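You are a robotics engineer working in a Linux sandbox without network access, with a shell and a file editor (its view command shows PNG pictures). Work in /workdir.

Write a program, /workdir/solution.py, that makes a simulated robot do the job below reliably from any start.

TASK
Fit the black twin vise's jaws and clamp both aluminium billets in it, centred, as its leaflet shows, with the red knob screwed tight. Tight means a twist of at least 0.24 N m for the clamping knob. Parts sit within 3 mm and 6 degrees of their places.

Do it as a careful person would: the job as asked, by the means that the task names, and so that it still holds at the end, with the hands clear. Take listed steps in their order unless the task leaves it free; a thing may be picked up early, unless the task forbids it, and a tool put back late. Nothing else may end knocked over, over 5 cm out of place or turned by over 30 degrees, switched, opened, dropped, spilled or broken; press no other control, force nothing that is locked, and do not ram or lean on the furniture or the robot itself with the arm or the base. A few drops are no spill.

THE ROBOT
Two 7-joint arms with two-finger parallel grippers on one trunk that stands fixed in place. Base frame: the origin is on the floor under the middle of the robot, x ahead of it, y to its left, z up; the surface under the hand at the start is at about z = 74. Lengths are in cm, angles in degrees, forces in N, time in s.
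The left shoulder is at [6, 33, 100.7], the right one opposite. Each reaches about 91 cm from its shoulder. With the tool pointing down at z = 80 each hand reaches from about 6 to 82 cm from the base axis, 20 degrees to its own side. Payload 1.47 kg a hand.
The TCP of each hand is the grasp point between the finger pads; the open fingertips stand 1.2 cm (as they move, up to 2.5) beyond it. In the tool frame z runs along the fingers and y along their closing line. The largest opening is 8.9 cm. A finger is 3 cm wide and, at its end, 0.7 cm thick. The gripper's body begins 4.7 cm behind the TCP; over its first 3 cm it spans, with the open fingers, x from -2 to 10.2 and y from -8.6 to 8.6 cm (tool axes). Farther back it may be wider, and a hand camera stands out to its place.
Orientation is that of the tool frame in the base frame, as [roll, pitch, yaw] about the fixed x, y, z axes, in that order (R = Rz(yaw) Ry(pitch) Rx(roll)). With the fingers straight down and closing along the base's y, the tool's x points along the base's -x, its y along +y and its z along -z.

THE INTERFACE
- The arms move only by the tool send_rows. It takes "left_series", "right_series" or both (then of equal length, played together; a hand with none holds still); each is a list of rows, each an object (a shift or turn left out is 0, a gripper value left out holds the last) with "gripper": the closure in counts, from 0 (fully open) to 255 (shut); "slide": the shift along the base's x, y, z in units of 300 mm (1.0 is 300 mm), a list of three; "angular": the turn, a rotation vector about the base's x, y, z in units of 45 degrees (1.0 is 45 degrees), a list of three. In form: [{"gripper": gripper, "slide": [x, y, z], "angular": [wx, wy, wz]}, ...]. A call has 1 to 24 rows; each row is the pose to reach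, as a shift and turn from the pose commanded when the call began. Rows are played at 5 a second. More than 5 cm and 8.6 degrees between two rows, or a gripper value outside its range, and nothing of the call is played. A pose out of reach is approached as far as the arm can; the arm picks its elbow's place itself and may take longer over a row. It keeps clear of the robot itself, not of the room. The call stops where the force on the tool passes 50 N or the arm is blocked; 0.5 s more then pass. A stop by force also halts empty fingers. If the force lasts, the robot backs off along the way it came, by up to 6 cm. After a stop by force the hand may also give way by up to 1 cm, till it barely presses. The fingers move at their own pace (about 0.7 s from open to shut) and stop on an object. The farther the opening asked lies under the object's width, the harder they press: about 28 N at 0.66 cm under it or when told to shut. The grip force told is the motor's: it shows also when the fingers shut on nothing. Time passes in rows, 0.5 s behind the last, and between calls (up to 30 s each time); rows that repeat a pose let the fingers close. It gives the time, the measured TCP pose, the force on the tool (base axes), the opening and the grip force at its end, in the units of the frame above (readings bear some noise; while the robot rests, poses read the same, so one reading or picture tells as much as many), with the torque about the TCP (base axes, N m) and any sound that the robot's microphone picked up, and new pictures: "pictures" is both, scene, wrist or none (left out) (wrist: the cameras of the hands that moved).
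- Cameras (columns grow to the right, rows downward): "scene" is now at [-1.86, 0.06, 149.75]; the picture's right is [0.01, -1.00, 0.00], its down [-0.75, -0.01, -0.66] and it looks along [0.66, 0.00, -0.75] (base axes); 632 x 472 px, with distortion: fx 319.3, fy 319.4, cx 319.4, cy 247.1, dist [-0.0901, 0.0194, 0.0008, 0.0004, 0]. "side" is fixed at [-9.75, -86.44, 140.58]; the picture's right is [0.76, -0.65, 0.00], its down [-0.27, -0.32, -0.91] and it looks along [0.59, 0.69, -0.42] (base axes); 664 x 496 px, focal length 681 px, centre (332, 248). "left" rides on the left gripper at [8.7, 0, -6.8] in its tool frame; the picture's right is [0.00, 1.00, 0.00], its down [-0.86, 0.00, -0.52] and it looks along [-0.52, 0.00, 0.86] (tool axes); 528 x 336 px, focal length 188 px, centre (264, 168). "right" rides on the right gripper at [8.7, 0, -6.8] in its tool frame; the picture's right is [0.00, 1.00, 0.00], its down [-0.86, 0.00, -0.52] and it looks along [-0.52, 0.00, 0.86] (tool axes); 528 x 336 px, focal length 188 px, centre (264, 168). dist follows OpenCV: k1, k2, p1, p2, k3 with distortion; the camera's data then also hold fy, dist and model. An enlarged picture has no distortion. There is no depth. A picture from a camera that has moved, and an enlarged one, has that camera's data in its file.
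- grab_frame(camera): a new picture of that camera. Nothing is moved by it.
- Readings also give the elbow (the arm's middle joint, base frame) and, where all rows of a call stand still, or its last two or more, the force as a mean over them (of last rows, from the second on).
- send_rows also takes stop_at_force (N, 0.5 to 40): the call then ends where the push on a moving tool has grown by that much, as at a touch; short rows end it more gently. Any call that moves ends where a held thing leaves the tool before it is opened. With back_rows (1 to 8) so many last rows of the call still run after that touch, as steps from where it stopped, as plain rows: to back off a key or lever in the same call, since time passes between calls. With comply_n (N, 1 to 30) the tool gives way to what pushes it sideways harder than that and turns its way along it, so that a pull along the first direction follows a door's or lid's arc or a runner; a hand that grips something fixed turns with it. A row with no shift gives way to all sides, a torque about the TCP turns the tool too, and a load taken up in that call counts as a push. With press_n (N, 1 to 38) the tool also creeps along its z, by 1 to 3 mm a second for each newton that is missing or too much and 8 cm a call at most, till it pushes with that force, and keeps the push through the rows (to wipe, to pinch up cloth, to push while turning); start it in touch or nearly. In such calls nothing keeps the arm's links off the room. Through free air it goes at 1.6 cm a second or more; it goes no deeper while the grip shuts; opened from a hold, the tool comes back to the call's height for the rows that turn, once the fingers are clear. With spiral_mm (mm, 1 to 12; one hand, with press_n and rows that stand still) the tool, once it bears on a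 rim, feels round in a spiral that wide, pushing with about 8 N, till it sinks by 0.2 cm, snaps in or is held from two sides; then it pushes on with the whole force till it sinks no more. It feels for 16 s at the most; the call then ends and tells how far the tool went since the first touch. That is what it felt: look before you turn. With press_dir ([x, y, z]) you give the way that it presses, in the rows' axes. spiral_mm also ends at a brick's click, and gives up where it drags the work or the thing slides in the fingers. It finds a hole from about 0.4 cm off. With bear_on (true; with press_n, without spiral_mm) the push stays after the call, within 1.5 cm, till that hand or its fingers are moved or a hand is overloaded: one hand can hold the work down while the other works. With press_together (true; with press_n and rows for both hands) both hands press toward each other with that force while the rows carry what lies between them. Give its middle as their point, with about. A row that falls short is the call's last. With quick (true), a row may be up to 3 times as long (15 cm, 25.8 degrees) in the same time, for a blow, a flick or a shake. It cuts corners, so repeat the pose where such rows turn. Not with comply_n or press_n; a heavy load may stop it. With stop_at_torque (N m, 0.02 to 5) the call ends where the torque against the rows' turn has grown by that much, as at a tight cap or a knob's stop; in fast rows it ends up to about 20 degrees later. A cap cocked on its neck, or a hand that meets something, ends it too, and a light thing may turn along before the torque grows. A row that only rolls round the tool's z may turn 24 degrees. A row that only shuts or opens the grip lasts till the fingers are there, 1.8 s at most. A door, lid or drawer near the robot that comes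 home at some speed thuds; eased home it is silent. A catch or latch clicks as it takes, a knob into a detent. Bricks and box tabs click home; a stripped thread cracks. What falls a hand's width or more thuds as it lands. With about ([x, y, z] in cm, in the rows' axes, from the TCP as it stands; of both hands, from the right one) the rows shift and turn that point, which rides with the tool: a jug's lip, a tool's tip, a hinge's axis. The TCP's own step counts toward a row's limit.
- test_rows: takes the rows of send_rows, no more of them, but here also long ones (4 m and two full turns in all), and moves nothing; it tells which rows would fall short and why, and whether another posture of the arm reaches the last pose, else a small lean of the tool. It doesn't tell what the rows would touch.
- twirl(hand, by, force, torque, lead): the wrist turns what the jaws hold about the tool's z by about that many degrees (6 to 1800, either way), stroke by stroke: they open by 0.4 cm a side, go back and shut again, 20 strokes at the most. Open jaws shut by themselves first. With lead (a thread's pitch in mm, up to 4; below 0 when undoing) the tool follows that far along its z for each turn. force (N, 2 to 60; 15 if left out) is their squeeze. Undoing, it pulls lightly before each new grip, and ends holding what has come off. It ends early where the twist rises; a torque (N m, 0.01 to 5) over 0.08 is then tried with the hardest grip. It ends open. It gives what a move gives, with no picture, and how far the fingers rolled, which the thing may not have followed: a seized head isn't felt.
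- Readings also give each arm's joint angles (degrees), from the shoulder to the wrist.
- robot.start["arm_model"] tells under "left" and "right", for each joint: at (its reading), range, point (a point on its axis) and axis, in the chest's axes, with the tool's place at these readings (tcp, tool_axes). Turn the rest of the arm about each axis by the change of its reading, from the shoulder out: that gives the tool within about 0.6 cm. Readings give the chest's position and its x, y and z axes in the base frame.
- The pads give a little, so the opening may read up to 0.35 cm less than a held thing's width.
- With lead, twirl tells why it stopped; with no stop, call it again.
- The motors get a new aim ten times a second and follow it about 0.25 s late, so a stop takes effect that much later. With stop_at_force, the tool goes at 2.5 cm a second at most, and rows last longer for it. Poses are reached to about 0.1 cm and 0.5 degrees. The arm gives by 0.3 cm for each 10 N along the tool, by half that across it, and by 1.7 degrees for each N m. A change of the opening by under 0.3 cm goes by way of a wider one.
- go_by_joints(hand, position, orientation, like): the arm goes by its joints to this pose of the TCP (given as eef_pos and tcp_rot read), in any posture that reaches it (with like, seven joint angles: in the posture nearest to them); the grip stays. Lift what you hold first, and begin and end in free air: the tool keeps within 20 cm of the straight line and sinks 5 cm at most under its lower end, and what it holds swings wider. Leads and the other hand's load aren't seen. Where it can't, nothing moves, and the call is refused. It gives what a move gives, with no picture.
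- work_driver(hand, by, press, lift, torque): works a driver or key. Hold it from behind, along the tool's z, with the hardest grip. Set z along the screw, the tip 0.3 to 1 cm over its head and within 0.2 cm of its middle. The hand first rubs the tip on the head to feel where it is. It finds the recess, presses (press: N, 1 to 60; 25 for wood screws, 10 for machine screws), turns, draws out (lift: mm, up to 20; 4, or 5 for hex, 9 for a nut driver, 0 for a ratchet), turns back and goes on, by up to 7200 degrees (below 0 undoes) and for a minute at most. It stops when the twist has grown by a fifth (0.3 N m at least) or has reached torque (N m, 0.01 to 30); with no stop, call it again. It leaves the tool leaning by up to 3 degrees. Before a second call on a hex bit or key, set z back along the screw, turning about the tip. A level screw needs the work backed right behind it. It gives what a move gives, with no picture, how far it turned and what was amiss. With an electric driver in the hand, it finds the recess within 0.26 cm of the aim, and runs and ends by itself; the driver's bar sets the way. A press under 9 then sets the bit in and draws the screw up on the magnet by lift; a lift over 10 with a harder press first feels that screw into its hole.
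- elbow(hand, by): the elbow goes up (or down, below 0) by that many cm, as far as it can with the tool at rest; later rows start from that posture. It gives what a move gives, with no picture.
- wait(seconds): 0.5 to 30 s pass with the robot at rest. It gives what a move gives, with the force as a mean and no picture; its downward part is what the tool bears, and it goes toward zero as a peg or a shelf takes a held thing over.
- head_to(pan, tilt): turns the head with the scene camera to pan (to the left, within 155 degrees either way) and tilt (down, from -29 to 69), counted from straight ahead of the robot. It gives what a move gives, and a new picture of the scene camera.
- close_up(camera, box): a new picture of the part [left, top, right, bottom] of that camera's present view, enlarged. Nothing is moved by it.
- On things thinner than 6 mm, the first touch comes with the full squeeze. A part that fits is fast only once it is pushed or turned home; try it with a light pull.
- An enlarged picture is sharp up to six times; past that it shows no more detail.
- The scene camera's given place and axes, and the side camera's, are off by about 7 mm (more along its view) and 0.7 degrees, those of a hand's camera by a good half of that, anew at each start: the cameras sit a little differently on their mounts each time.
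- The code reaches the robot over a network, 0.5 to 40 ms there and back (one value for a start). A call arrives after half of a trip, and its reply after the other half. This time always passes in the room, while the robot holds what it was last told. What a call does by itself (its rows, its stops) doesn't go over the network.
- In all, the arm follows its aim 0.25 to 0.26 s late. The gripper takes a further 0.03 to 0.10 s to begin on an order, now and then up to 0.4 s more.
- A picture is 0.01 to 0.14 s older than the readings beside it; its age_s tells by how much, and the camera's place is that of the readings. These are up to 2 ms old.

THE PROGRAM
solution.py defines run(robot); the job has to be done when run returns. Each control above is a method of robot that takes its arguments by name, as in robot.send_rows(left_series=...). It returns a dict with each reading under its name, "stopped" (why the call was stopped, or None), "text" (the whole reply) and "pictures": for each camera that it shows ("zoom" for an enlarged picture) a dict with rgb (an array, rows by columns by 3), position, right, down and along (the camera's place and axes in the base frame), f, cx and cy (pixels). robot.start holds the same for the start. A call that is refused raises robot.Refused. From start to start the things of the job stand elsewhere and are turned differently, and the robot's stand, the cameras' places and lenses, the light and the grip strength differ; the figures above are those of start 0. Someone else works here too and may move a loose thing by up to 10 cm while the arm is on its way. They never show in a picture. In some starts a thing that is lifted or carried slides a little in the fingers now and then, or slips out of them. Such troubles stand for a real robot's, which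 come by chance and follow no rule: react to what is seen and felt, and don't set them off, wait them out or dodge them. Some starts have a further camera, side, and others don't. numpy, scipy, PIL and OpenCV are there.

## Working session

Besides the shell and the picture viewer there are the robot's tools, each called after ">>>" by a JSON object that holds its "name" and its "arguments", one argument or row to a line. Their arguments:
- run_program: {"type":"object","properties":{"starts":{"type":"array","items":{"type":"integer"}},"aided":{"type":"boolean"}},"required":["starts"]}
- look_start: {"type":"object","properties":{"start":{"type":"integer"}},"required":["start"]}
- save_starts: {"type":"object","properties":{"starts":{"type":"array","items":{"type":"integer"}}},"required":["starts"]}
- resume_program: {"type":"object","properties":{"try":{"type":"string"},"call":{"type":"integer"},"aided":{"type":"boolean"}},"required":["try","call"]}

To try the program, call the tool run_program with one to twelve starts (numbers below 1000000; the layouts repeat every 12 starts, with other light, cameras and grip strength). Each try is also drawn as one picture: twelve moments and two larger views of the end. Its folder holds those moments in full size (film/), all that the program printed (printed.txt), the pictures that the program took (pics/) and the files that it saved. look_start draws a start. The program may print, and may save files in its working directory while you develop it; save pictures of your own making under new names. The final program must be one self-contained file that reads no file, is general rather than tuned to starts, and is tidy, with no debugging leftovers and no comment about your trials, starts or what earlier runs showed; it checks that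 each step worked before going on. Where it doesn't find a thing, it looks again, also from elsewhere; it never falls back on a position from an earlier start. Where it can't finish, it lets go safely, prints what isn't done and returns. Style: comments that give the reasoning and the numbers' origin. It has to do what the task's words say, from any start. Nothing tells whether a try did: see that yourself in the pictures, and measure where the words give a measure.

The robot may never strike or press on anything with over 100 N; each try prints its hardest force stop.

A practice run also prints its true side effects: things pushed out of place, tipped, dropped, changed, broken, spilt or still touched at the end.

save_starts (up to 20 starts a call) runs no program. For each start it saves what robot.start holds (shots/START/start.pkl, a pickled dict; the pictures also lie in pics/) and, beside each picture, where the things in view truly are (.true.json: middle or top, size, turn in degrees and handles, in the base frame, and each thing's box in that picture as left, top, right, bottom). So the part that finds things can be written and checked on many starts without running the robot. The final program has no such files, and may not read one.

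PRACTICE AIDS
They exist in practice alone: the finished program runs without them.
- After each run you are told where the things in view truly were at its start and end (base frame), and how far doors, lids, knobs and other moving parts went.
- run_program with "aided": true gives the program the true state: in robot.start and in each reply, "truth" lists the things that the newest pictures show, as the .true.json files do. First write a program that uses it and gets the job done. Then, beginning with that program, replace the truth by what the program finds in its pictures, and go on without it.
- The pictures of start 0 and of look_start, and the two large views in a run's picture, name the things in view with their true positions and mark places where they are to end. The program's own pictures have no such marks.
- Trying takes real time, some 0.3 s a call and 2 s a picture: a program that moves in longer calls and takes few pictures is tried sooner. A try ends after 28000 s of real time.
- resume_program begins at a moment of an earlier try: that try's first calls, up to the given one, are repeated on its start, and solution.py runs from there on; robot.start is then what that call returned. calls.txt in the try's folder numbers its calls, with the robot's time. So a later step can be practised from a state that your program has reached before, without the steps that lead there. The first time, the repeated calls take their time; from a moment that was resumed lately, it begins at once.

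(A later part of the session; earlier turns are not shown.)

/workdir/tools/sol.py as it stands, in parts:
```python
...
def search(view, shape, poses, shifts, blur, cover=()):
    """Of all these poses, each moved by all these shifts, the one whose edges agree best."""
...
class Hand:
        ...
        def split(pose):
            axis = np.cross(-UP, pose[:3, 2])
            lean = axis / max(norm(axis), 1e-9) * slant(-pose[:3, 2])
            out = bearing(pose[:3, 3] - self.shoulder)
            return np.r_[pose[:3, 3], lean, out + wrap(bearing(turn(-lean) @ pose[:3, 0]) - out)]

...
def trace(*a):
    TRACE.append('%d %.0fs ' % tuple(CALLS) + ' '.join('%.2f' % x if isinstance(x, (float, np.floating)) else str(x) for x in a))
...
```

>>> {"name": "run_program", "arguments": {
  "starts": [2,3,4,5,6,7,8,9],
  "aided": true
}}

```text
start 2: the program ran to its end; ended at 531 s after 365 calls; force stops 0; side effects: none; picture: runs/012_start2/film.png
truly, at the start (base frame, cm): fixed jaw middle [60.6, 11.2, 75.1], turned -68.0 degrees; sliding jaw middle [59.9, 22.2, 75.1], turned -97.0 degrees; aluminium billet middle [70.4, 13.5, 75.7], turned -9.0 degrees; fixed jaw middle [58.6, -20.7, 75.1], turned 102.0 degrees; sliding jaw middle [72.8, -21.5, 75.1], turned 90.0 degrees; aluminium billet middle [76.0, -14.9, 75.7], turned -2.0 degrees; brass wedge middle [78.9, 26.1, 75.6], turned -78.0 degrees; clamping knob middle [70.2, -30.7, 75.8], turned -122.0 degrees
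truly, at the end (base frame, cm): fixed jaw middle [68.0, 5.7, 81.1], turned 90.0 degrees; sliding jaw middle [68.0, -0.9, 81.1], turned 90.0 degrees; aluminium billet middle [68.0, 2.2, 83.1], turned -90.0 degrees; fixed jaw middle [68.0, -11.8, 81.1], turned -90.0 degrees; sliding jaw middle [68.0, -5.1, 81.1], turned -90.0 degrees; aluminium billet middle [68.0, -8.2, 83.1], turned -90.0 degrees; brass wedge middle [68.0, -3.0, 81.8], turned -90.0 degrees; clamping knob middle [68.0, -3.0, 85.2], turned 25.0 degrees; collet chuck middle [67.5, 69.5, 80.9], turned -50.0 degrees; gold collet middle [64.9, 37.0, 76.0], turned -90.0 degrees

start 3: the program ran to its end; ended at 589 s after 379 calls; force stops 0; side effects: none; picture: runs/012_start3/film.png
truly, at the start (base frame, cm): fixed jaw middle [57.7, 2.7, 75.1], turned -116.0 degrees; sliding jaw middle [53.1, 15.4, 75.1], turned -72.0 degrees; aluminium billet middle [78.7, 13.8, 75.7], turned -27.0 degrees; fixed jaw middle [61.9, -21.9, 75.1], turned 97.0 degrees; sliding jaw middle [57.3, -30.2, 75.1], turned 99.0 degrees; aluminium billet middle [75.5, -21.1, 75.7], turned -22.0 degrees; brass wedge middle [68.4, 12.2, 75.6], turned -99.0 degrees; clamping knob middle [76.8, -30.4, 75.8], turned -109.0 degrees; twist drill middle [64.9, 31.0, 79.2], turned -90.0 degrees
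truly, at the end (base frame, cm): fixed jaw middle [68.0, 5.7, 81.1], turned 90.0 degrees; sliding jaw middle [68.0, -0.8, 81.1], turned 90.0 degrees; aluminium billet middle [68.1, 2.2, 83.1], turned -90.0 degrees; fixed jaw middle [68.0, -11.7, 81.1], turned -90.0 degrees; sliding jaw middle [68.0, -5.1, 81.1], turned -90.0 degrees; aluminium billet middle [68.0, -8.1, 83.1], turned 90.0 degrees; brass wedge middle [68.1, -3.0, 81.8], turned -90.0 degrees; clamping knob middle [68.0, -3.0, 85.2], turned -44.0 degrees; collet chuck middle [67.5, 69.5, 80.9], turned -50.0 degrees; gold collet middle [64.9, 37.0, 76.0], turned -90.0 degrees

start 4: the program ran to its end; ended at 337 s after 278 calls; force stops 0; side effects: tv billet0 is still touched; picture: runs/012_start4/film.png
truly, at the start (base frame, cm): fixed jaw middle [56.7, 11.5, 75.1], turned -87.0 degrees; sliding jaw middle [70.0, 22.7, 75.1], turned -59.0 degrees; aluminium billet middle [75.2, 14.2, 75.7], turned 19.0 degrees; fixed jaw middle [57.3, -16.3, 75.1], turned 64.0 degrees; sliding jaw middle [69.3, -21.7, 75.1], turned 116.0 degrees; aluminium billet middle [78.8, -20.9, 75.7], turned 34.0 degrees; brass wedge middle [66.1, 11.6, 75.6], turned -83.0 degrees; clamping knob middle [71.6, -30.4, 75.8], turned -93.0 degrees; twist drill middle [64.9, 31.0, 79.2], turned -90.0 degrees; gold collet middle [64.9, 37.0, 76.0], turned -90.0 degrees; ruby stylus middle [71.1, 31.0, 78.6], turned -90.0 degrees; collet nut middle [71.1, 36.8, 77.1], turned -90.0 degrees; touch probe middle [77.3, 34.0, 77.5], turned -90.0 degrees
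truly, at the end (base frame, cm): fixed jaw middle [68.0, 5.7, 81.1], turned 90.0 degrees; sliding jaw middle [68.0, -0.9, 81.1], turned 90.0 degrees; aluminium billet middle [69.8, 4.8, 83.9], turned 80.0 degrees; fixed jaw middle [68.0, -11.7, 81.1], turned -90.0 degrees; sliding jaw middle [68.0, -5.0, 81.1], turned -90.0 degrees; aluminium billet middle [78.8, -20.9, 75.7], turned 34.0 degrees; brass wedge middle [66.1, 11.6, 75.6], turned -83.0 degrees; clamping knob middle [71.6, -30.4, 75.8], turned -93.0 degrees; leaflet middle [96.8, -0.7, 87.3], turned -93.0 degrees; ruby stylus middle [71.1, 31.0, 78.6], turned -90.0 degrees; twist drill middle [64.9, 31.0, 79.2], turned -90.0 degrees; touch probe middle [77.3, 34.0, 77.5], turned -90.0 degrees; collet nut middle [71.1, 36.8, 77.1], turned -90.0 degrees; gold collet middle [64.9, 37.0, 76.0], turned -90.0 degrees
the aluminium billet is not where it was
Not done: the aluminium billet does not go in

start 5: the program ran to its end; ended at 518 s after 365 calls; force stops 0; side effects: none; picture: runs/012_start5/film.png
truly, at the start (base frame, cm): fixed jaw middle [64.2, 14.6, 75.1], turned -85.0 degrees; sliding jaw middle [53.0, 9.9, 75.1], turned -80.0 degrees; aluminium billet middle [74.0, 13.6, 75.7], turned 25.0 degrees; fixed jaw middle [62.8, -16.5, 75.1], turned 54.0 degrees; sliding jaw middle [54.6, -29.0, 75.1], turned 116.0 degrees; aluminium billet middle [79.2, -17.9, 75.7], turned 4.0 degrees; brass wedge middle [74.6, 25.0, 75.6], turned -88.0 degrees; clamping knob middle [72.7, -28.5, 75.8], turned -66.0 degrees; twist drill middle [64.9, 31.0, 79.2], turned -90.0 degrees; gold collet middle [64.9, 37.0, 76.0], turned -90.0 degrees; ruby stylus middle [71.1, 31.0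, 78.6], turned -90.0 degrees; collet nut middle [71.1, 36.8, 77.1], turned -90.0 degrees
truly, at the end (base frame, cm): fixed jaw middle [68.0, 5.7, 81.1], turned 90.0 degrees; sliding jaw middle [68.0, -0.8, 81.1], turned 90.0 degrees; aluminium billet middle [68.1, 2.2, 83.1], turned 90.0 degrees; fixed jaw middle [68.0, -11.7, 81.1], turned -90.0 degrees; sliding jaw middle [68.0, -5.1, 81.1], turned -90.0 degrees; aluminium billet middle [67.9, -8.2, 83.1], turned -90.0 degrees; brass wedge middle [67.9, -3.0, 81.8], turned 90.0 degrees; clamping knob middle [68.0, -3.0, 85.2], turned 46.0 degrees; collet chuck middle [67.5, 69.5, 80.9], turned -50.0 degrees; gold collet middle [64.9, 37.0, 76.0], turned -90.0 degrees

start 6: the program ran to its end; ended at 290 s after 307 calls; force stops 0; side effects: none; picture: runs/012_start6/film.png
truly, at the start (base frame, cm): fixed jaw middle [55.0, 8.3, 75.1], turned -87.0 degrees; sliding jaw middle [54.1, 21.2, 75.1], turned -61.0 degrees; aluminium billet middle [73.5, 12.5, 75.7], turned 24.0 degrees; fixed jaw middle [55.0, -13.2, 75.1], turned 128.0 degrees; sliding jaw middle [72.9, -20.9, 75.1], turned 59.0 degrees; aluminium billet middle [82.4, -13.9, 75.7], turned -5.0 degrees; brass wedge middle [75.5, 24.8, 75.6], turned -78.0 degrees; clamping knob middle [63.1, -23.7, 75.8], turned -82.0 degrees
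truly, at the end (base frame, cm): fixed jaw middle [68.0, 5.7, 81.1], turned 90.0 degrees; sliding jaw middle [68.0, -1.0, 81.1], turned 90.0 degrees; aluminium billet middle [68.0, 2.2, 83.1], turned 90.0 degrees; fixed jaw middle [68.0, -11.7, 81.1], turned -90.0 degrees; sliding jaw middle [68.0, -5.0, 81.1], turned -90.0 degrees; aluminium billet middle [82.4, -13.9, 75.7], turned -5.0 degrees; brass wedge middle [75.5, 24.8, 75.6], turned -78.0 degrees; clamping knob middle [63.1, -23.7, 75.8], turned -82.0 degrees; collet chuck middle [67.5, 69.5, 80.9], turned -50.0 degrees; gold collet middle [64.9, 37.0, 76.0], turned -90.0 degrees; twist drill middle [64.9, 31.0, 79.2], turned -90.0 degrees
no hand can get at the aluminium billet
no hand can get at the aluminium billet
no hand can get at the aluminium billet
no hand can get at the aluminium billet
no hand can get at the aluminium billet
Not done: too many tries

start 7: the program ran to its end; ended at 516 s after 371 calls; force stops 0; side effects: none; picture: runs/012_start7/film.png
truly, at the start (base frame, cm): fixed jaw middle [59.5, 12.1, 75.1], turned -76.0 degrees; sliding jaw middle [64.7, 20.8, 75.1], turned -73.0 degrees; aluminium billet middle [74.1, 13.2, 75.7], turned -7.0 degrees; fixed jaw middle [52.2, -16.2, 75.1], turned 76.0 degrees; sliding jaw middle [77.3, -20.4, 75.1], turned 108.0 degrees; aluminium billet middle [79.6, -10.7, 75.7], turned 29.0 degrees; brass wedge middle [75.8, 23.1, 75.6], turned -92.0 degrees; clamping knob middle [67.1, -23.5, 75.8], turned -81.0 degrees; twist drill middle [64.9, 31.0, 79.2], turned -90.0 degrees; gold collet middle [64.9, 37.0, 76.0], turned -90.0 degrees; ruby stylus middle [71.1, 31.0, 78.6], turned -90.0 degrees; collet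 nut middle [71.1, 36.8, 77.1], turned -90.0 degrees
truly, at the end (base frame, cm): fixed jaw middle [68.0, 5.7, 81.1], turned 90.0 degrees; sliding jaw middle [68.0, -0.9, 81.1], turned 90.0 degrees; aluminium billet middle [68.1, 2.2, 83.1], turned 90.0 degrees; fixed jaw middle [68.0, -11.7, 81.1], turned -90.0 degrees; sliding jaw middle [68.0, -5.1, 81.1], turned -90.0 degrees; aluminium billet middle [68.0, -8.2, 83.1], turned -90.0 degrees; brass wedge middle [68.1, -3.0, 81.8], turned -90.0 degrees; clamping knob middle [68.0, -3.0, 85.2], turned 39.0 degrees; collet chuck middle [67.5, 69.5, 80.9], turned -50.0 degrees; gold collet middle [64.9, 37.0, 76.0], turned -90.0 degrees; twist drill middle [64.9, 31.0, 79.2], turned -90.0 degrees

start 8: the program ran to its end; ended at 496 s after 466 calls; force stops 0; side effects: none; picture: runs/012_start8/film.png
truly, at the start (base frame, cm): fixed jaw middle [61.8, 12.8, 75.1], turned -67.0 degrees; sliding jaw middle [67.5, 24.3, 75.1], turned -130.0 degrees; aluminium billet middle [75.3, 14.2, 75.7], turned -28.0 degrees; fixed jaw middle [67.4, -21.5, 75.1], turned 97.0 degrees; sliding jaw middle [58.3, -15.1, 75.1], turned 87.0 degrees; aluminium billet middle [77.6, -21.6, 75.7], turned 23.0 degrees; brass wedge middle [76.8, 21.8, 75.6], turned -86.0 degrees; clamping knob middle [86.6, -24.6, 75.8], turned -98.0 degrees; twist drill middle [64.9, 31.0, 79.2], turned -90.0 degrees; gold collet middle [64.9, 37.0, 76.0], turned -90.0 degrees
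truly, at the end (base frame, cm): fixed jaw middle [68.0, 5.7, 81.1], turned 90.0 degrees; sliding jaw middle [68.0, -1.0, 81.1], turned 90.0 degrees; aluminium billet middle [68.0, 2.1, 83.1], turned -90.0 degrees; fixed jaw middle [68.0, -11.7, 81.1], turned -90.0 degrees; sliding jaw middle [68.0, -5.1, 81.3], turned -90.0 degrees; aluminium billet middle [68.0, -8.2, 83.2], turned -90.0 degrees; brass wedge middle [68.1, -2.9, 82.5], turned -90.0 degrees; clamping knob middle [72.0, -24.9, 75.8], turned -156.0 degrees; collet chuck middle [67.5, 69.5, 80.9], turned -50.0 degrees; gold collet middle [64.9, 37.0, 76.0], turned -90.0 degrees
the fingers did not close on the clamping knob as they should
the fingers did not close on the clamping knob as they should
the fingers did not close on the clamping knob as they should
the fingers did not close on the clamping knob as they should
the fingers did not close on the clamping knob as they should
Not done: too many tries

start 9: the program ran to its end; ended at 318 s after 257 calls; force stops 0; side effects: tv billet0 is still touched; picture: runs/012_start9/film.png
truly, at the start (base frame, cm): fixed jaw middle [57.9, 5.1, 75.1], turned -112.0 degrees; sliding jaw middle [60.3, 19.0, 75.1], turned -94.0 degrees; aluminium billet middle [77.5, 15.0, 75.7], turned 21.0 degrees; fixed jaw middle [58.1, -14.7, 75.1], turned 121.0 degrees; sliding jaw middle [64.7, -26.6, 75.1], turned 111.0 degrees; aluminium billet middle [77.8, -22.1, 75.7], turned -1.0 degrees; brass wedge middle [64.4, 12.2, 75.6], turned -106.0 degrees; clamping knob middle [76.3, -30.6, 75.8], turned -126.0 degrees
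truly, at the end (base frame, cm): fixed jaw middle [68.0, -11.7, 81.1], turned -90.0 degrees; sliding jaw middle [68.0, -1.0, 81.1], turned 90.0 degrees; aluminium billet middle [70.1, 5.2, 84.0], turned 79.0 degrees; fixed jaw middle [68.0, 5.7, 81.1], turned 90.0 degrees; sliding jaw middle [68.0, -5.0, 81.1], turned -90.0 degrees; aluminium billet middle [77.8, -22.1, 75.7], turned -1.0 degrees; brass wedge middle [64.4, 12.2, 75.6], turned -106.0 degrees; clamping knob middle [76.3, -30.6, 75.8], turned -126.0 degrees; ruby stylus middle [71.1, 31.0, 78.6], turned -90.0 degrees; twist drill middle [64.9, 31.0, 79.2], turned -90.0 degrees; leaflet middle [96.2, -10.9, 87.3], turned -90.0 degrees; touch probe middle [77.3, 34.0, 77.5], turned -90.0 degrees; collet nut middle [71.1, 36.8, 77.1], turned -90.0 degrees; gold collet middle [64.9, 37.0, 76.0], turned -90.0 degrees
Not done: the aluminium billet does not go in
```

```bash
cd /workdir; for s in 4 9; do echo == $s; grep -v -E "found|sighting" runs/012_start$s/trace.txt | cut -c1-200 | tail -28; done
```

```text
== 4
210 227s down 0 True [-0.02 -0.03  0.01 -0.02 -0.3  -0.1 ] [ 0.3 -0.5 -1.5]
212 230s slid [-0.21  0.02  0.17  0.08 -0.3  -0.2 ] [ 0.4 -1.7 -2.3]
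216 232s placed 0.76 [-0.08 -0.02  0.1   0.6   0.67 -0.34] err [-0.02  0.    0.02] tilt 0/1
228 240s plan aluminium billet 2.21 2.21 0 7.00 10.00 [75.3  14.24 73.92] [68.    2.15 81.32]
233 248s close 0.23 [15] [-0.77  0.38 -0.    0.01 -0.02  1.9 ]
233 248s SETBACK the aluminium billet is not where it was
245 255s plan aluminium billet 3.54 3.54 0 7.00 20.00 [81.66 21.25 73.92] [68.    2.15 81.32]
251 265s close 0.76 [40] [-0.14 -0.1  -0.01  0.05 -0.11  0.44]
253 270s gripped 7.03 [1.  0.  1.1] [ 0.03  0.    0.09 -0.06  0.16  0.22]
255 270s grasp 0.69 [-0.02  0.   -0.01] err [-0.01 -0.07 -0.04] tilt 0/0
258 271s held 0.92 [ 0.04 -0.02  0.19] 7.03 err [ 0.01 -0.02 -0.09] tilt 0/0
259 275s TEXT left hand out of reach, approached as far as the arm can: row 15 (row 15: the arm is stretched; short by 0.6 cm and 2.0 degrees)
262 276s held 0.94 [ 0.04 -0.02  0.21] 7.03 err [ 0.01 -0.03 -0.03] tilt 2/2
264 278s down 0 True [  3.82  -2.54   0.83   0.59   1.67 -14.07] [-0.3  0.  -1.5]
265 296s TEXT left hand out of reach, approached as far as the arm can: row 3 (row 3: the arm is stretched; short by 0.0 cm and 0.0 degrees)
265 296s spiral [  3.55  -2.59   0.79   0.2    1.62 -14.7 ] [-0.4  0.9  6.5]
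268 297s held 0.91 [ 0.06 -0.04  0.99] 7.03 err [0.04 0.02 0.05] tilt 1/1
269 298s TEXT left hand out of reach, approached as far as the arm can: row 1 (row 1: the arm is stretched; short by 0.8 cm and 3.0 degrees)
270 299s down 1 True [  3.33  -2.41   0.83   0.74   2.16 -13.74] [-0.3  0.6 -3.1]
271 316s TEXT left hand out of reach, approached as far as the arm can: row 3 (row 3: the arm is stretched; short by 0.0 cm and 0.0 degrees)
271 316s spiral [  3.09  -2.41   0.73   0.41   1.9  -13.54] [-0.3  1.   4.6]
272 317s TEXT left hand out of reach, approached as far as the arm can: row 1 (row 1: the arm is stretched; short by 1.1 cm and 1.0 degrees)
274 317s held 0.88 [ 0.07 -0.07  1.77] 7.03 err [ 0.01 -0.01 -0.01] tilt 0/0
275 318s TEXT left hand out of reach, approached as far as the arm can: row 2 (row 2: the arm is stretched; short by 0.8 cm and 3.0 degrees)
276 319s down 2 True [  2.46  -1.65   0.71   0.28   1.91 -11.17] [-1.   1.1 -0.8]
277 337s TEXT left hand out of reach, approached as far as the arm can: row 3 (row 3: the arm is stretched; short by 0.0 cm and 0.0 degrees)
277 337s spiral [  2.61  -1.82   0.68  -0.01   2.04 -10.47] [0.5 0.3 6. ]
278 337s TEXT left hand out of reach, approached as far as the arm can: row 1 (row 1: the arm is stretched; short by 1.0 cm and 1.0 degrees)
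== 9
206 221s down 0 True [-0.05 -0.03  0.35 -0.19 -0.21  0.14] [ 0.2 -0.2 -2.3]
207 228s STOP send_rows stopped in row 3 (left hand): it sank and bears again, or is held from two sides; the commanded pose is now the measured one
207 228s spiral [ 0.11  0.07  0.02 -0.99 -0.11  0.04] [ 1.  -1.3 -1.4]
209 230s slid [-0.08  0.01  0.13 -0.99 -0.11 -0.06] [-0.8  0.9 -2.5]
213 233s placed 0.79 [-0.22  0.03  0.02 -0.6   2.95 -0.12] err [-0.02 -0.07 -0.02] tilt 0/3
225 239s plan aluminium billet 2.95 2.95 0 7.00 20.00 [77.82 15.05 73.96] [68.04  2.14 81.36]
230 248s close 0.81 [42] [-0.38 -0.02 -0.    0.04 -0.1   0.09]
232 253s gripped 7.00 [ 1.5 -0.5  0.4] [ 0.03  0.06  0.04 -0.18 -0.09 -0.03]
234 253s grasp 0.77 [0.02 0.   0.  ] err [-0.07 -0.03  0.  ] tilt 0/0
237 254s held 0.91 [ 0.02 -0.01  0.27] 7.00 err [-0.03 -0.05 -0.08] tilt 0/0
238 257s TEXT left hand out of reach, approached as far as the arm can: row 12 (row 12: the arm is stretched; short by 0.6 cm and 3.0 degrees)
241 258s held 0.87 [ 0.03 -0.01  0.36] 7.00 err [-0.01 -0.05  0.04] tilt 2/2
243 260s down 0 True [  2.52  -1.74   0.92   0.81   1.94 -13.13] [-0.6 -0.1 -1.8]
244 277s TEXT left hand out of reach, approached as far as the arm can: row 3 (row 3: the arm is stretched; short by 0.0 cm and 0.0 degrees)
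244 277s spiral [  2.59  -2.02   0.9    0.32   1.89 -12.6 ] [0.2 0.1 5.2]
245 278s TEXT left hand out of reach, approached as far as the arm can: row 1 (row 1: the arm is stretched; short by 1.0 cm and 1.0 degrees)
247 278s held 0.86 [ 0.02 -0.01  0.34] 7.00 err [-0.01 -0.03  0.03] tilt 2/2
248 279s TEXT left hand out of reach, approached as far as the arm can: row 1 (row 1: the arm is stretched; short by 0.7 cm and 2.0 degrees)
249 280s down 1 True [  2.52  -1.69   0.85   0.56   1.57 -11.8 ] [ 0.2  0.1 -0.5]
250 297s TEXT left hand out of reach, approached as far as the arm can: row 3 (row 3: the arm is stretched; short by 0.0 cm and 0.0 degrees)
250 297s spiral [  2.78  -1.96   0.83   0.28   1.7  -11.8 ] [-1.3 -0.2  5.1]
251 298s TEXT left hand out of reach, approached as far as the arm can: row 1 (row 1: the arm is stretched; short by 1.1 cm and 0.0 degrees)
253 298s held 0.86 [ 0.04 -0.02  1.09] 7.00 err [-0.06 -0.05 -0.03] tilt 1/1
254 299s TEXT left hand out of reach, approached as far as the arm can: row 1 (row 1: the arm is stretched; short by 0.7 cm and 3.0 degrees)
255 300s down 2 True [  2.8   -1.82   0.82   0.16   1.51 -11.53] [ 0.1  0.4 -0.6]
256 317s TEXT left hand out of reach, approached as far as the arm can: row 3 (row 3: the arm is stretched; short by 0.0 cm and 0.0 degrees)
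256 317s spiral [  3.03  -2.04   0.82   0.18   1.71 -11.13] [-0.5  1.1  5.6]
257 318s TEXT left hand out of reach, approached as far as the arm can: row 1 (row 1: the arm is stretched; short by 1.1 cm and 1.0 degrees)
```

```bash
cd /workdir && for s in 8; do echo == $s; grep -v -E "found|sighting" runs/012_start$s/trace.txt | cut -c1-170 | tail -62; done
```

```text
== 8
174 204s down 0 True [-0.02  0.05  0.3  -0.09  0.19  0.03] [-0.9  0.9 -1.7]
176 207s slid [-0.54  0.01  0.45  0.01  0.09  0.03] [-0.1 -0.1 -1.9]
180 210s placed 0.77 [-0.11  0.01  0.23  0.56 -0.15 -0.29] err [-0.   -0.06 -0.03] tilt 11/1
192 216s plan sliding jaw 12.12 12.12 0 7.00 0.00 [67.38 24.29 73.94] [68.   -0.86 79.94]
198 228s close 0.57 [44, 29] [ 0.08  0.    0.    0.04 -0.03  0.22]
200 233s gripped 7.01 [ 1.4 -0.2 -0.4] [ 0.03  0.16 -0.   -0.18 -0.37 -0.24]
202 233s grasp 0.48 [-0.01 -0.   -0.  ] err [ 0.03 -0.01 -0.06] tilt 0/0
205 234s held 0.60 [-0.01 -0.07 -0.12] 7.01 err [ 0.05  0.01 -0.04] tilt 0/0
211 245s held 0.65 [-0.   -0.07 -0.9 ] 7.01 err [0.02 0.02 0.02] tilt 0/1
213 248s down 0 True [-0.02  0.02 -0.02  0.    0.1  -0.17] [-0.2 -0.3 -1.5]
215 250s slid [-0.12  0.02  0.17  0.    0.1  -0.17] [ 1.4  0.5 -2.4]
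219 252s placed 0.75 [-0.08  0.04  0.04  0.15  1.22  0.03] err [-0.04  0.03 -0.02] tilt 0/1
231 261s plan aluminium billet 2.90 2.90 1 7.00 10.00 [ 77.7  -21.67  73.94] [68.01 -8.12 81.34]
235 268s close 0.84 [44] [-0.12  0.05 -0.02  0.02 -0.08  0.03]
237 273s gripped 7.00 [-1.1  0.   0.6] [-0.01  0.09  0.02  0.23  0.1  -0.17]
239 273s grasp 0.61 [-0.05  0.   -0.01] err [-0.11 -0.06 -0.02] tilt 0/0
242 274s held 0.95 [ 0.06 -0.04 -0.03] 7.00 err [-0.01  0.03 -0.04] tilt 0/0
246 280s held 0.87 [ 0.06 -0.04 -0.18] 7.00 err [-0.04  0.02 -0.06] tilt 0/0
248 283s down 0 True [-0.06 -0.01 -0.01  0.04  0.    0.08] [-1.3 -0.8 -2.1]
252 285s placed 0.86 [-0.03 -0.02  0.02 -0.37  0.24  0.56] err [ 0.    0.11 -0.09] tilt 0/0
263 291s plan aluminium billet 6.21 6.21 0 7.00 20.00 [75.18 14.18 73.94] [68.    2.14 81.34]
268 300s close 0.79 [53] [ 0.05  0.02 -0.01 -0.02 -0.02 -0.06]
270 306s gripped 7.01 [ 0.1 -0.8  0.6] [-0.1  -0.04 -0.05  0.22 -0.3   0.08]
272 306s grasp 0.61 [ 0.1  -0.    0.03] err [-0.02 -0.01 -0.12] tilt 0/0
275 307s held 0.86 [ 0.04 -0.04  0.24] 7.01 err [-0.03 -0.02 -0.07] tilt 0/0
280 312s held 0.87 [ 0.03 -0.03 -0.1 ] 7.01 err [-0.   -0.05 -0.06] tilt 0/0
282 316s down 0 True [-0.02  0.04 -0.04  0.05  0.23  0.14] [ 0.1  1.3 -1.5]
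286 318s placed 0.94 [-0.02  0.04 -0.04  0.26 -0.11  0.48] err [-0.04  0.02 -0.05] tilt 0/0
297 323s plan brass wedge 8.40 8.40 0 5.00 20.00 [76.63 21.79 73.94] [68.   -2.99 80.44]
302 332s close 0.67 [38] [ 0.14  0.06 -0.02  0.    0.    0.6 ]
304 337s gripped 4.99 [ 0.5 -0.5  0.6] [-0.02 -0.   -0.04 -0.09 -0.11 -0.05]
306 337s grasp 0.72 [-0.01 -0.   -0.  ] err [-0.05  0.06 -0.08] tilt 0/0
309 338s held 0.77 [ 0.01 -0.    0.07] 4.99 err [-0.05  0.01 -0.11] tilt 0/0
314 344s held 0.81 [-0.    0.01  0.2 ] 4.99 err [ 0.02  0.   -0.12] tilt 0/0
316 350s down 0 True [ 0.08 -0.07  0.35 -0.28  0.    0.17] [-0.2  1.  -2.6]
320 352s placed 0.47 [-0.12 -0.12  0.18 -0.89  0.95  0.11] err [-0.01 -0.19 -0.28] tilt 0/1
332 359s plan clamping knob 12.98 5.56 1 3.50 30.00 [ 86.71 -24.73  73.94] [ 72.   -25.    73.94]
337 367s close 0.55 [22] [-0.16  0.1   0.01 -0.01  0.02 -0.03]
339 373s gripped 3.80 [ 0.1  0.2 -0.8] [ 0.02  0.05 -0.    0.11  0.    0.05]
339 373s SETBACK the fingers did not close on the clamping knob as they should
353 382s plan clamping knob 12.98 5.56 1 3.50 30.00 [ 86.7  -24.71  73.94] [ 72.   -25.    73.94]
358 391s close 0.54 [21] [-0.15  0.07  0.01 -0.02  0.03 -4.05]
360 396s gripped 3.81 [-0.3  0.2  2.5] [ 0.07  0.02  0.19 -0.11 -0.17  0.  ]
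360 396s SETBACK the fingers did not close on the clamping knob as they should
374 405s plan clamping knob 12.97 5.54 1 3.50 30.00 [ 86.55 -24.64  73.95] [ 72.   -25.    73.94]
379 413s close 0.55 [21] [ 0.02 -0.01  0.01 -0.02  0.02 -4.05]
381 418s gripped 3.80 [ 0.8  0.8 -0.5] [-0.03  0.07  0.12  0.4   0.02  0.1 ]
381 418s SETBACK the fingers did not close on the clamping knob as they should
395 428s plan clamping knob 12.97 5.54 1 3.50 30.00 [ 86.57 -24.65  73.96] [ 72.   -25.    73.94]
400 436s close 0.54 [21] [-0.1   0.01  0.01 -0.02  0.02 -4.08]
402 441s gripped 3.79 [-0.2  0.8  0.8] [-0.01  0.02  0.14  0.28 -0.14 -0.1 ]
402 441s SETBACK the fingers did not close on the clamping knob as they should
416 450s plan clamping knob 12.96 5.53 1 3.50 30.00 [ 86.47 -24.64  73.97] [ 72.   -25.    73.94]
421 458s close 0.62 [24] [ 0.03 -0.03  0.01 -0.03  0.01  0.1 ]
423 462s gripped 3.68 [-0.5  0.  -1.3] [-0.    0.05  0.06  0.29  0.12  0.15]
425 462s grasp 0.49 [0.01 0.   0.01] err [-0.01 -0.02 -0.07] tilt 0/0
428 463s held 0.71 [ 0.08 -0.17 -0.54] 3.68 err [-0.04  0.01  0.12] tilt 0/1
432 467s held 0.72 [ 0.04 -0.08 -0.14] 3.68 err [-0.04  0.03  0.3 ] tilt 1/0
448 478s plan clamping knob 4.43 4.43 1 3.50 0.00 [ 72.22 -25.09  73.94] [68.   -2.99 84.26]
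452 484s close 0.64 [29] [-0.19  0.16  0.01 -0.07  0.02 12.07]
454 489s gripped 3.75 [-0.2 -1.4 -0.4] [-0.05  0.03  0.03 -0.02 -0.03  0.  ]
454 489s SETBACK the fingers did not close on the clamping knob as they should
```

```bash
cd /workdir && for s in 2 3 4 5 6 7 8 9; do echo == $s; python3 - <<E
import re
for l in open('runs/012_start$s/trace.txt'):
    if ' held ' in l:
        v=[float(x) for x in re.search(r'\[(.*?)\]',l).group(1).split()]
        e=re.search(r'err \[(.*?)\] tilt (\d+)/(\d+)',l)
        ee=[float(x) for x in e.group(1).split()] if e else [9]
        if abs(v[0])>.08 or abs(v[1])>.12 or abs(v[2])>1.5 or max(map(abs,ee))>.22 or (e and int(e.group(2))>1): print(l.strip()[:150])
    if 'SETBACK' in l or 'TEXT' in l and '$s' not in '49': print(l.strip()[:170])
    if ' down ' in l or ' spiral ' in l and 'TEXT' not in l: print('   ',l.strip()[:110])
E
done 2>&1 | cut -c1-170 | head -150
```

```text
== 2
    101 112s down 0 True [ 0.08  0.04 -0.02 -0.01 -0.08 -0.02] [-1.1  0.2 -1.3]
    134 145s down 0 True [-0.03  0.03  0.02 -0.02  0.13 -0.12] [-0.8 -0.6 -2.3]
    168 178s down 0 True [-0.02  0.02  0.28  0.08  0.02 -0.32] [-0.4 -0.9 -2.9]
202 210s held 0.69 [ 0.03 -0.06 -1.53] 7.00 err [-0.02  0.01 -0.06] tilt 0/1
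    204 212s down 0 True [ 0.04 -0.04  0.4   0.11 -0.38 -0.42] [ 0.5 -0.3 -2.9]
Traceback (most recent call last):
  File "<stdin>", line 4, in <module>
AttributeError: 'NoneType' object has no attribute 'group'
== 3
    103 121s down 0 True [-0.06 -0.09  1.4  -0.1   0.03  0.14] [ 0.7 -0.5 -1.8]
Traceback (most recent call last):
  File "<stdin>", line 4, in <module>
AttributeError: 'NoneType' object has no attribute 'group'
== 4
    104 124s down 0 True [ 0.14  0.01 -0.02 -0.06 -0.28  0.1 ] [ 0.8  3.2 -2.5]
    138 157s down 0 True [ 0.1   0.02 -0.03  0.03  0.13 -0.  ] [-0.1 -0.3 -2.7]
    172 190s down 0 True [-0.04  0.01  0.01  0.11  0.16 -0.11] [-0.6 -0.6 -2.8]
    210 227s down 0 True [-0.02 -0.03  0.01 -0.02 -0.3  -0.1 ] [ 0.3 -0.5 -1.5]
233 248s SETBACK the aluminium billet is not where it was
262 276s held 0.94 [ 0.04 -0.02  0.21] 7.03 err [ 0.01 -0.03 -0.03] tilt 2/2
    264 278s down 0 True [  3.82  -2.54   0.83   0.59   1.67 -14.07] [-0.3  0.  -1.5]
    265 296s spiral [  3.55  -2.59   0.79   0.2    1.62 -14.7 ] [-0.4  0.9  6.5]
    270 299s down 1 True [  3.33  -2.41   0.83   0.74   2.16 -13.74] [-0.3  0.6 -3.1]
    271 316s spiral [  3.09  -2.41   0.73   0.41   1.9  -13.54] [-0.3  1.   4.6]
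274 317s held 0.88 [ 0.07 -0.07  1.77] 7.03 err [ 0.01 -0.01 -0.01] tilt 0/0
    276 319s down 2 True [  2.46  -1.65   0.71   0.28   1.91 -11.17] [-1.   1.1 -0.8]
    277 337s spiral [  2.61  -1.82   0.68  -0.01   2.04 -10.47] [0.5 0.3 6. ]
== 5
    101 118s down 0 True [-0.01 -0.03  0.03 -0.06  0.02  0.07] [ 0.3 -1.   0.5]
    135 152s down 0 True [ 0.01 -0.03 -0.01 -0.06 -0.04 -0.14] [ 1.3 -0.5 -1.5]
    169 186s down 0 True [-0.   -0.02  0.    0.09  0.09  0.27] [ 0.2  1.3 -1.5]
    205 219s down 0 True [ 0.02 -0.02  0.29 -0.1  -0.03 -0.24] [ 0.3  0.5 -2.5]
    241 253s down 0 True [-0.04 -0.06 -0.01  0.01 -0.09 -0.38] [-0.9  0.3 -1.8]
246 257s TEXT left hand out of reach, approached as far as the arm can: row 1 (row 1: the arm is stretched; short by 0.5 cm and 0.0 degrees)
    278 290s down 0 True [-0.   -0.04 -0.02  0.09 -0.22  0.24] [ 0.1  0.7 -2.6]
    314 329s down 0 True [ 0.   -0.02  0.38  0.09  0.11  0.3 ] [ 0.4 -1.4 -1.9]
    347 358s down 0 False [-0.06  0.09 -0.13 -0.18 -0.03 -0.34] [ 0.8 -0.2  5.3]
== 6
101 118s held 0.64 [ 0.02  0.32 -0.4 ] 6.99 err [ 0.03  0.07 -0.04] tilt 0/0
    103 120s down 0 True [ 0.07  0.05  1.41 -0.14 -0.11 -0.24] [ 0.3 -0.2 -2.1]
Traceback (most recent call last):
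  File "<stdin>", line 4, in <module>
AttributeError: 'NoneType' object has no attribute 'group'
== 7
    102 117s down 0 True [ 0.05  0.01 -0.02  0.01 -0.01 -0.29] [ 0.5 -0.2 -1.4]
    136 148s down 0 True [ 0.05  0.01  1.28 -0.07 -0.   -0.09] [-0.3 -0.6 -3.1]
Traceback (most recent call last):
  File "<stdin>", line 4, in <module>
AttributeError: 'NoneType' object has no attribute 'group'
== 8
    104 125s down 0 True [-0.    0.01  0.   -0.08 -0.07 -0.07] [-1.5  0.1 -2.3]
    138 158s down 0 True [-0.07 -0.    1.25  0.09 -0.02 -0.37] [-0.6 -0.9 -4. ]
Traceback (most recent call last):
  File "<stdin>", line 4, in <module>
AttributeError: 'NoneType' object has no attribute 'group'
== 9
    101 115s down 0 True [-0.03  0.04 -0.01  0.01  0.08 -0.06] [-0.4 -0.2 -1.9]
    134 148s down 0 True [-0.01  0.11  1.38 -0.21 -0.32  0.24] [-0.3 -0.8 -2.1]
Traceback (most recent call last):
  File "<stdin>", line 4, in <module>
AttributeError: 'NoneType' object has no attribute 'group'
```

```bash
cd /workdir && sed -n 255,262p runs/012_start4/calls.txt | cut -c1-400; ls runs/012_start4/pics | head -5;  ls runs/012_start4/pics | wc -l; du -sh runs; df -h /workdir | tail -1
```

```text
255 270.1 s close_up
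256 271.3 s send_rows
257 271.3 s grab_frame
258 271.4 s close_up
259 275.3 s send_rows
260 276.1 s send_rows
261 276.1 s grab_frame
262 276.1 s close_up
000_left.json
000_left.png
000_right.json
000_right.png
000_scene.json
310
1.5G	runs
/dev/vda        252G  2.9G   79G   4% /
```

```bash
cd /workdir && cat > tools/slips.py <<'E'
import re,sys,glob
for f in sorted(glob.glob(f'/workdir/runs/{int(sys.argv[1]):03d}_*/trace.txt')):
  print('==',f.split('/')[-2])
  for l in open(f):
    if 's held ' in l and 'STOP' not in l:
        v=[float(x) for x in re.search(r'\[(.*?)\]',l).group(1).split()]
        e=re.search(r'err \[(.*?)\] tilt (\d+)/(\d+)',l)
        ee=[float(x) for x in e.group(1).split()] if e else [9]
        if abs(v[0])>.08 or abs(v[1])>.12 or abs(v[2])>1.5 or max(map(abs,ee))>.22 or (e and int(e.group(2))>1): print(l.strip()[:150])
    if 'SETBACK' in l and 'close on' not in l and 'get at' not in l: print(l.strip()[:170])
    if 's spiral' in l or 's slid' in l: print('   ',l.strip()[:110])
    if 's placed' in l and not re.search(r'tilt [01]/',l): print('   ',l.strip()[:130])
E
python3 tools/slips.py 12
```

```text
== 012_start2
    170 181s slid [-0.37  0.09  0.39  0.08 -0.08 -0.32] [ 0.5 -1.9 -2.2]
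    174 183s placed 0.63 [-0.14 -0.05  0.22  0.04  0.43 -0.67] err [-0.04 -0.03 -0.04] tilt 11/0
202 210s held 0.69 [ 0.03 -0.06 -1.53] 7.00 err [-0.02  0.01 -0.06] tilt 0/1
    205 219s spiral [-0.07  0.05 -0.08  0.31 -0.08  0.29] [ 0.  -1.3 -0.8]
    207 222s slid [-0.2   0.01  0.13  0.31 -0.08  0.29] [ 0.7  1.4 -3.5]
234 247s held 0.34 [ 0.   -0.13  0.06] 4.52 err [-0.02  0.02  0.  ] tilt 0/0
    313 330s spiral [ 0.13  0.15  0.44  1.17 -0.22  0.12] [ 0.5 -1.4 -2.4]
== 012_start3
    104 126s spiral [ 0.13  0.03 -0.03 -0.3  -0.37 -0.06] [ 0.4 -0.3 -2.3]
    140 179s spiral [ 0.03 -0.06 -0.14  1.38 -0.41 -0.23] [ 4.9 -0.3  3.6]
    177 219s slid [-0.03  0.02  0.19 -0.09 -0.22  0.04] [ 0.   0.4 -2.2]
    213 253s slid [-0.02  0.05  0.05 -0.01 -0.06  0.14] [ 0.4 -0.2 -2.6]
276 311s held 0.44 [0.   0.02 0.14] 7.03 err [-0.1   0.05 -0.24] tilt 0/0
    284 340s spiral [ 0.73  1.07  0.77 -0.51 -0.24  1.37] [2.5 1.  4.4]
287 341s held 0.58 [-0.    0.04 -1.33] 7.02 err [-0.05  0.09 -0.14] tilt 3/2
353 403s held 0.57 [ 0.01 -0.03 -0.3 ] 3.70 err [-0.11  0.15 -0.11] tilt 4/0
358 409s held 0.50 [ 0.01 -0.02 -0.12] 3.70 err [-0.03 -0.19 -0.12] tilt 4/0
== 012_start4
    174 192s slid [-0.17 -0.05  0.15  0.11  0.16 -0.11] [ 0.1  0.  -2.6]
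    212 230s slid [-0.21  0.02  0.17  0.08 -0.3  -0.2 ] [ 0.4 -1.7 -2.3]
233 248s SETBACK the aluminium billet is not where it was
262 276s held 0.94 [ 0.04 -0.02  0.21] 7.03 err [ 0.01 -0.03 -0.03] tilt 2/2
    265 296s spiral [  3.55  -2.59   0.79   0.2    1.62 -14.7 ] [-0.4  0.9  6.5]
    271 316s spiral [  3.09  -2.41   0.73   0.41   1.9  -13.54] [-0.3  1.   4.6]
274 317s held 0.88 [ 0.07 -0.07  1.77] 7.03 err [ 0.01 -0.01 -0.01] tilt 0/0
    277 337s spiral [  2.61  -1.82   0.68  -0.01   2.04 -10.47] [0.5 0.3 6. ]
== 012_start5
    171 188s slid [-0.04 -0.02  0.13  0.09  0.09  0.27] [-0.1  0.2 -3. ]
    207 222s slid [-0.34  0.02  0.48  0.   -0.13 -0.34] [ 0.5 -2.7 -1.7]
    211 224s placed 0.66 [-0.19  0.05  0.22  0.15 -0.1   0.19] err [0.03 0.02 0.01] tilt 11/0
== 012_start6
101 118s held 0.64 [ 0.02  0.32 -0.4 ] 6.99 err [ 0.03  0.07 -0.04] tilt 0/0
    104 125s spiral [-0.14  0.04 -0.01  0.46 -0.01  0.37] [-1.8 -1.4 -1.4]
    175 195s slid [-0.16  0.    0.06  0.1  -0.05 -0.02] [ 0.2 -0.7 -2.1]
    211 228s slid [-0.18 -0.05  0.23  0.22  0.08 -0.02] [ 0.5  1.  -2.7]
== 012_start7
    137 151s spiral [ 0.06  0.04 -0.07  0.13 -0.1  -0.09] [-0.1  0.5 -3.9]
    172 184s slid [-0.11 -0.05  0.14  0.   -0.24  0.01] [-1.1  1.2 -2.8]
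    209 219s slid [-0.03  0.05  0.13 -0.01  0.17  0.14] [ 0.2 -0.7 -3.2]
== 012_start8
    139 168s spiral [-0.09  0.05 -0.08  0.29 -0.12 -0.37] [ 1.5 -0.8 -2. ]
172 202s held 0.78 [ 0.03 -0.06 -1.56] 7.05 err [0.04 0.04 0.07] tilt 0/2
    176 207s slid [-0.54  0.01  0.45  0.01  0.09  0.03] [-0.1 -0.1 -1.9]
    180 210s placed 0.77 [-0.11  0.01  0.23  0.56 -0.15 -0.29] err [-0.   -0.06 -0.03] tilt 11/1
    215 250s slid [-0.12  0.02  0.17  0.    0.1  -0.17] [ 1.4  0.5 -2.4]
428 463s held 0.71 [ 0.08 -0.17 -0.54] 3.68 err [-0.04  0.01  0.12] tilt 0/1
432 467s held 0.72 [ 0.04 -0.08 -0.14] 3.68 err [-0.04  0.03  0.3 ] tilt 1/0
== 012_start9
    135 152s spiral [ 0.   -0.17 -0.03 -0.11 -0.02  0.34] [-0.8  0.3 -2.4]
    171 187s slid [ 0.01 -0.03  0.04  0.09 -0.15  0.04] [ 0.4 -0.7 -2.9]
    207 228s spiral [ 0.11  0.07  0.02 -0.99 -0.11  0.04] [ 1.  -1.3 -1.4]
    209 230s slid [-0.08  0.01  0.13 -0.99 -0.11 -0.06] [-0.8  0.9 -2.5]
241 258s held 0.87 [ 0.03 -0.01  0.36] 7.00 err [-0.01 -0.05  0.04] tilt 2/2
    244 277s spiral [  2.59  -2.02   0.9    0.32   1.89 -12.6 ] [0.2 0.1 5.2]
247 278s held 0.86 [ 0.02 -0.01  0.34] 7.00 err [-0.01 -0.03  0.03] tilt 2/2
    250 297s spiral [  2.78  -1.96   0.83   0.28   1.7  -11.8 ] [-1.3 -0.2  5.1]
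    256 317s spiral [  3.03  -2.04   0.82   0.18   1.71 -11.13] [-0.5  1.1  5.6]
```

```bash
cd /workdir && cat tools/t15.py tools/off.py tools/lg.py; grep -E "plan|found alu" runs/012_start6/trace.txt | tail -8
```

```text
from off import *
import time,pickle
G={sh:Grasps(sh) for sh in LOOKS}
V0=level(68,-3,80,90); CV=pickle.load(open('carve.pkl','rb'))
SH=[np.array([6,33,100.7]),np.array([6,-33,100.7])]
for s in range(12):
    L=load2(7,s); parts=[truepose(t) for t in L[0]['truth']]; parts=[p for p in parts if p[0]]
    H=CV[s][8:]; cells=work_area(74,.5)
    H=H*(Relief(74,0*H,parts+[(VISE,V0)]).lack(cells[:,:,None],.9)<.1)
    H=ndimage.grey_closing(H*ndimage.binary_opening(H>0,np.ones((3,3))),9)
    placed=[(VISE,V0)]; o=[]; t0=time.time()
    for step in STEPS:
        seats=list(step)
        while seats:
            sh=seats[0].shape; g=G[sh]; opts=[]
            for i,p in enumerate(parts):
                if p[0] is not sh: continue
                R=Relief(74,H,placed+[q for q in parts if q is not p]); a=Stop(g,p[1],6,R,SH,(4,8))
                for st in seats:
                    b=Stop(g,V0@st.pose,st.entry+1,R,SH)
                    if sh is KNOB: b.costs[:,g.poses[:,2,2]>-.999]=np.inf
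                    opts.append((Leg(g,a,b),i,st,(a.costs+g.costs).min()))
            l,i,st,pk=min(opts,key=lambda x:x[0].cost)
            tip=(l.grasp@[0,0,tip_length(l.width),1])
            o.append('%s %s w%.1f t%.0f z%.1f c%.1f(%.1f)'%(sh.name[:2],'LR'[l.hand],l.width,slant(-l.grasp[:3,2]),tip[2],l.cost,pk))
            seats.remove(st); parts.pop(i); placed.append((sh,V0@st.pose))
    print(s,' | '.join(o),'%.0fs'%(time.time()-t0))
from sol import *
from lg import *
np.set_printoptions(suppress=True,precision=2,linewidth=170)
def campose(p):
    U,_,V=np.linalg.svd(np.array([p['right'],p['down'],p['along']]).T); return frame(p['position'],U@V)
def stitched(T):
    f=T[0]['f']; c=np.max([[p['cx']*f/p['f'],p['cy']*f/p['f']] for p in T],0)
    sz=np.max([c+(np.array(p['rgb'].shape[1::-1])-[p['cx'],p['cy']])*f/p['f'] for p in T],0).astype(int)
    W=np.zeros((sz[1],sz[0],3),np.uint8)
    for p in T:
        k=f/p['f']; M=np.array([[k,0,c[0]-.5-k*(p['cx']-.5)],[0,k,c[1]-.5-k*(p['cy']-.5)]])
        cv2.warpAffine(p['rgb'],M,tuple(sz),W,borderMode=cv2.BORDER_TRANSPARENT)
    return View(W,f,c,campose(T[0]))
def tcp(p):
    r=p['read'];h=p['cam']; return frame(r[h+'_eef_pos'],Rotation.from_euler('xyz',r[h+'_tcp_rot'],degrees=True).as_matrix())
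def drawon(im,v,shape,T,cover=(),col=(0,255,0),sc=1):
    P,runs,n=edges_in_sight(v,shape,T,cover); m=v.pixels(apply(T,P))
    for a,r in zip(m,runs):
        cv2.line(im,tuple((((a-r*.25+.5)*sc-.5)*16).astype(int)),tuple((((a+r*.25+.5)*sc-.5)*16).astype(int)),col,1,cv2.LINE_AA,4)
    return im
def truepose(t):
    n=t['name']; sh={s.name:s for s in (FIXED,SLIDING,BILLET,WEDGE,KNOB)}.get(n)
    if sh is None: return None,None
    T=level(*t['centre'][:2],t['foot_top_z'][0],t['yaw']+(180 if sh is FIXED else 0))
    return sh,T@level(-(sh.corners[:,0].max()+sh.corners[:,0].min())/2)
import pickle,numpy as np,cv2,glob
from PIL import Image
def load(n):
    return pickle.load(open(glob.glob(f'/workdir/runs/{int(n):03d}_*/log.pkl')[0],'rb'))
def mont(ims,cols,out,sc=1,labels=None):
    ims=[cv2.resize(np.ascontiguousarray(i),None,fx=sc,fy=sc,interpolation=cv2.INTER_AREA if sc<1 else cv2.INTER_CUBIC) for i in ims]
    ims=[np.dstack([i]*3) if i.ndim==2 else i for i in ims]
    w=max(i.shape[1] for i in ims);h=max(i.shape[0] for i in ims)
    M=np.zeros((h*((len(ims)+cols-1)//cols),w*cols,3),np.uint8)
    for k,i in enumerate(ims):
        i=i.copy()
        if labels is not None: cv2.putText(i,str(labels[k]),(3,14),0,0.45,(0,255,255),1)
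        M[(k//cols)*h:(k//cols)*h+i.shape[0],(k%cols)*w:(k%cols)*w+i.shape[1]]=i
    Image.fromarray(M).save('/workdir/v/'+out)
def gam(i,g=0.6): return (255*(i/255.)**g).astype(np.uint8)
def load2(n,s): return pickle.load(open(f'/workdir/runs/{int(n):03d}_start{s}/log.pkl','rb'))
271 273s plan aluminium billet inf inf 0 4.50 0.00 [ 82.39 -13.95  73.95] [67.98 -8.12 81.35]
280 273s found aluminium billet 0.79 [63] [ 82.39 -13.95  -5.78]
280 273s plan aluminium billet inf inf 0 4.50 0.00 [ 82.39 -13.95  73.95] [67.98 -8.12 81.35]
289 273s found aluminium billet 0.80 [64] [ 82.39 -13.95  -5.79]
289 273s plan aluminium billet inf inf 0 4.50 0.00 [ 82.39 -13.95  73.95] [67.98 -8.12 81.35]
298 273s found aluminium billet 0.79 [63] [ 82.39 -13.95  -5.8 ]
298 273s plan aluminium billet inf inf 0 4.50 0.00 [ 82.39 -13.95  73.95] [67.98 -8.12 81.35]
307 273s found aluminium billet 0.80 [64] [ 82.39 -13.95  -5.75]
```

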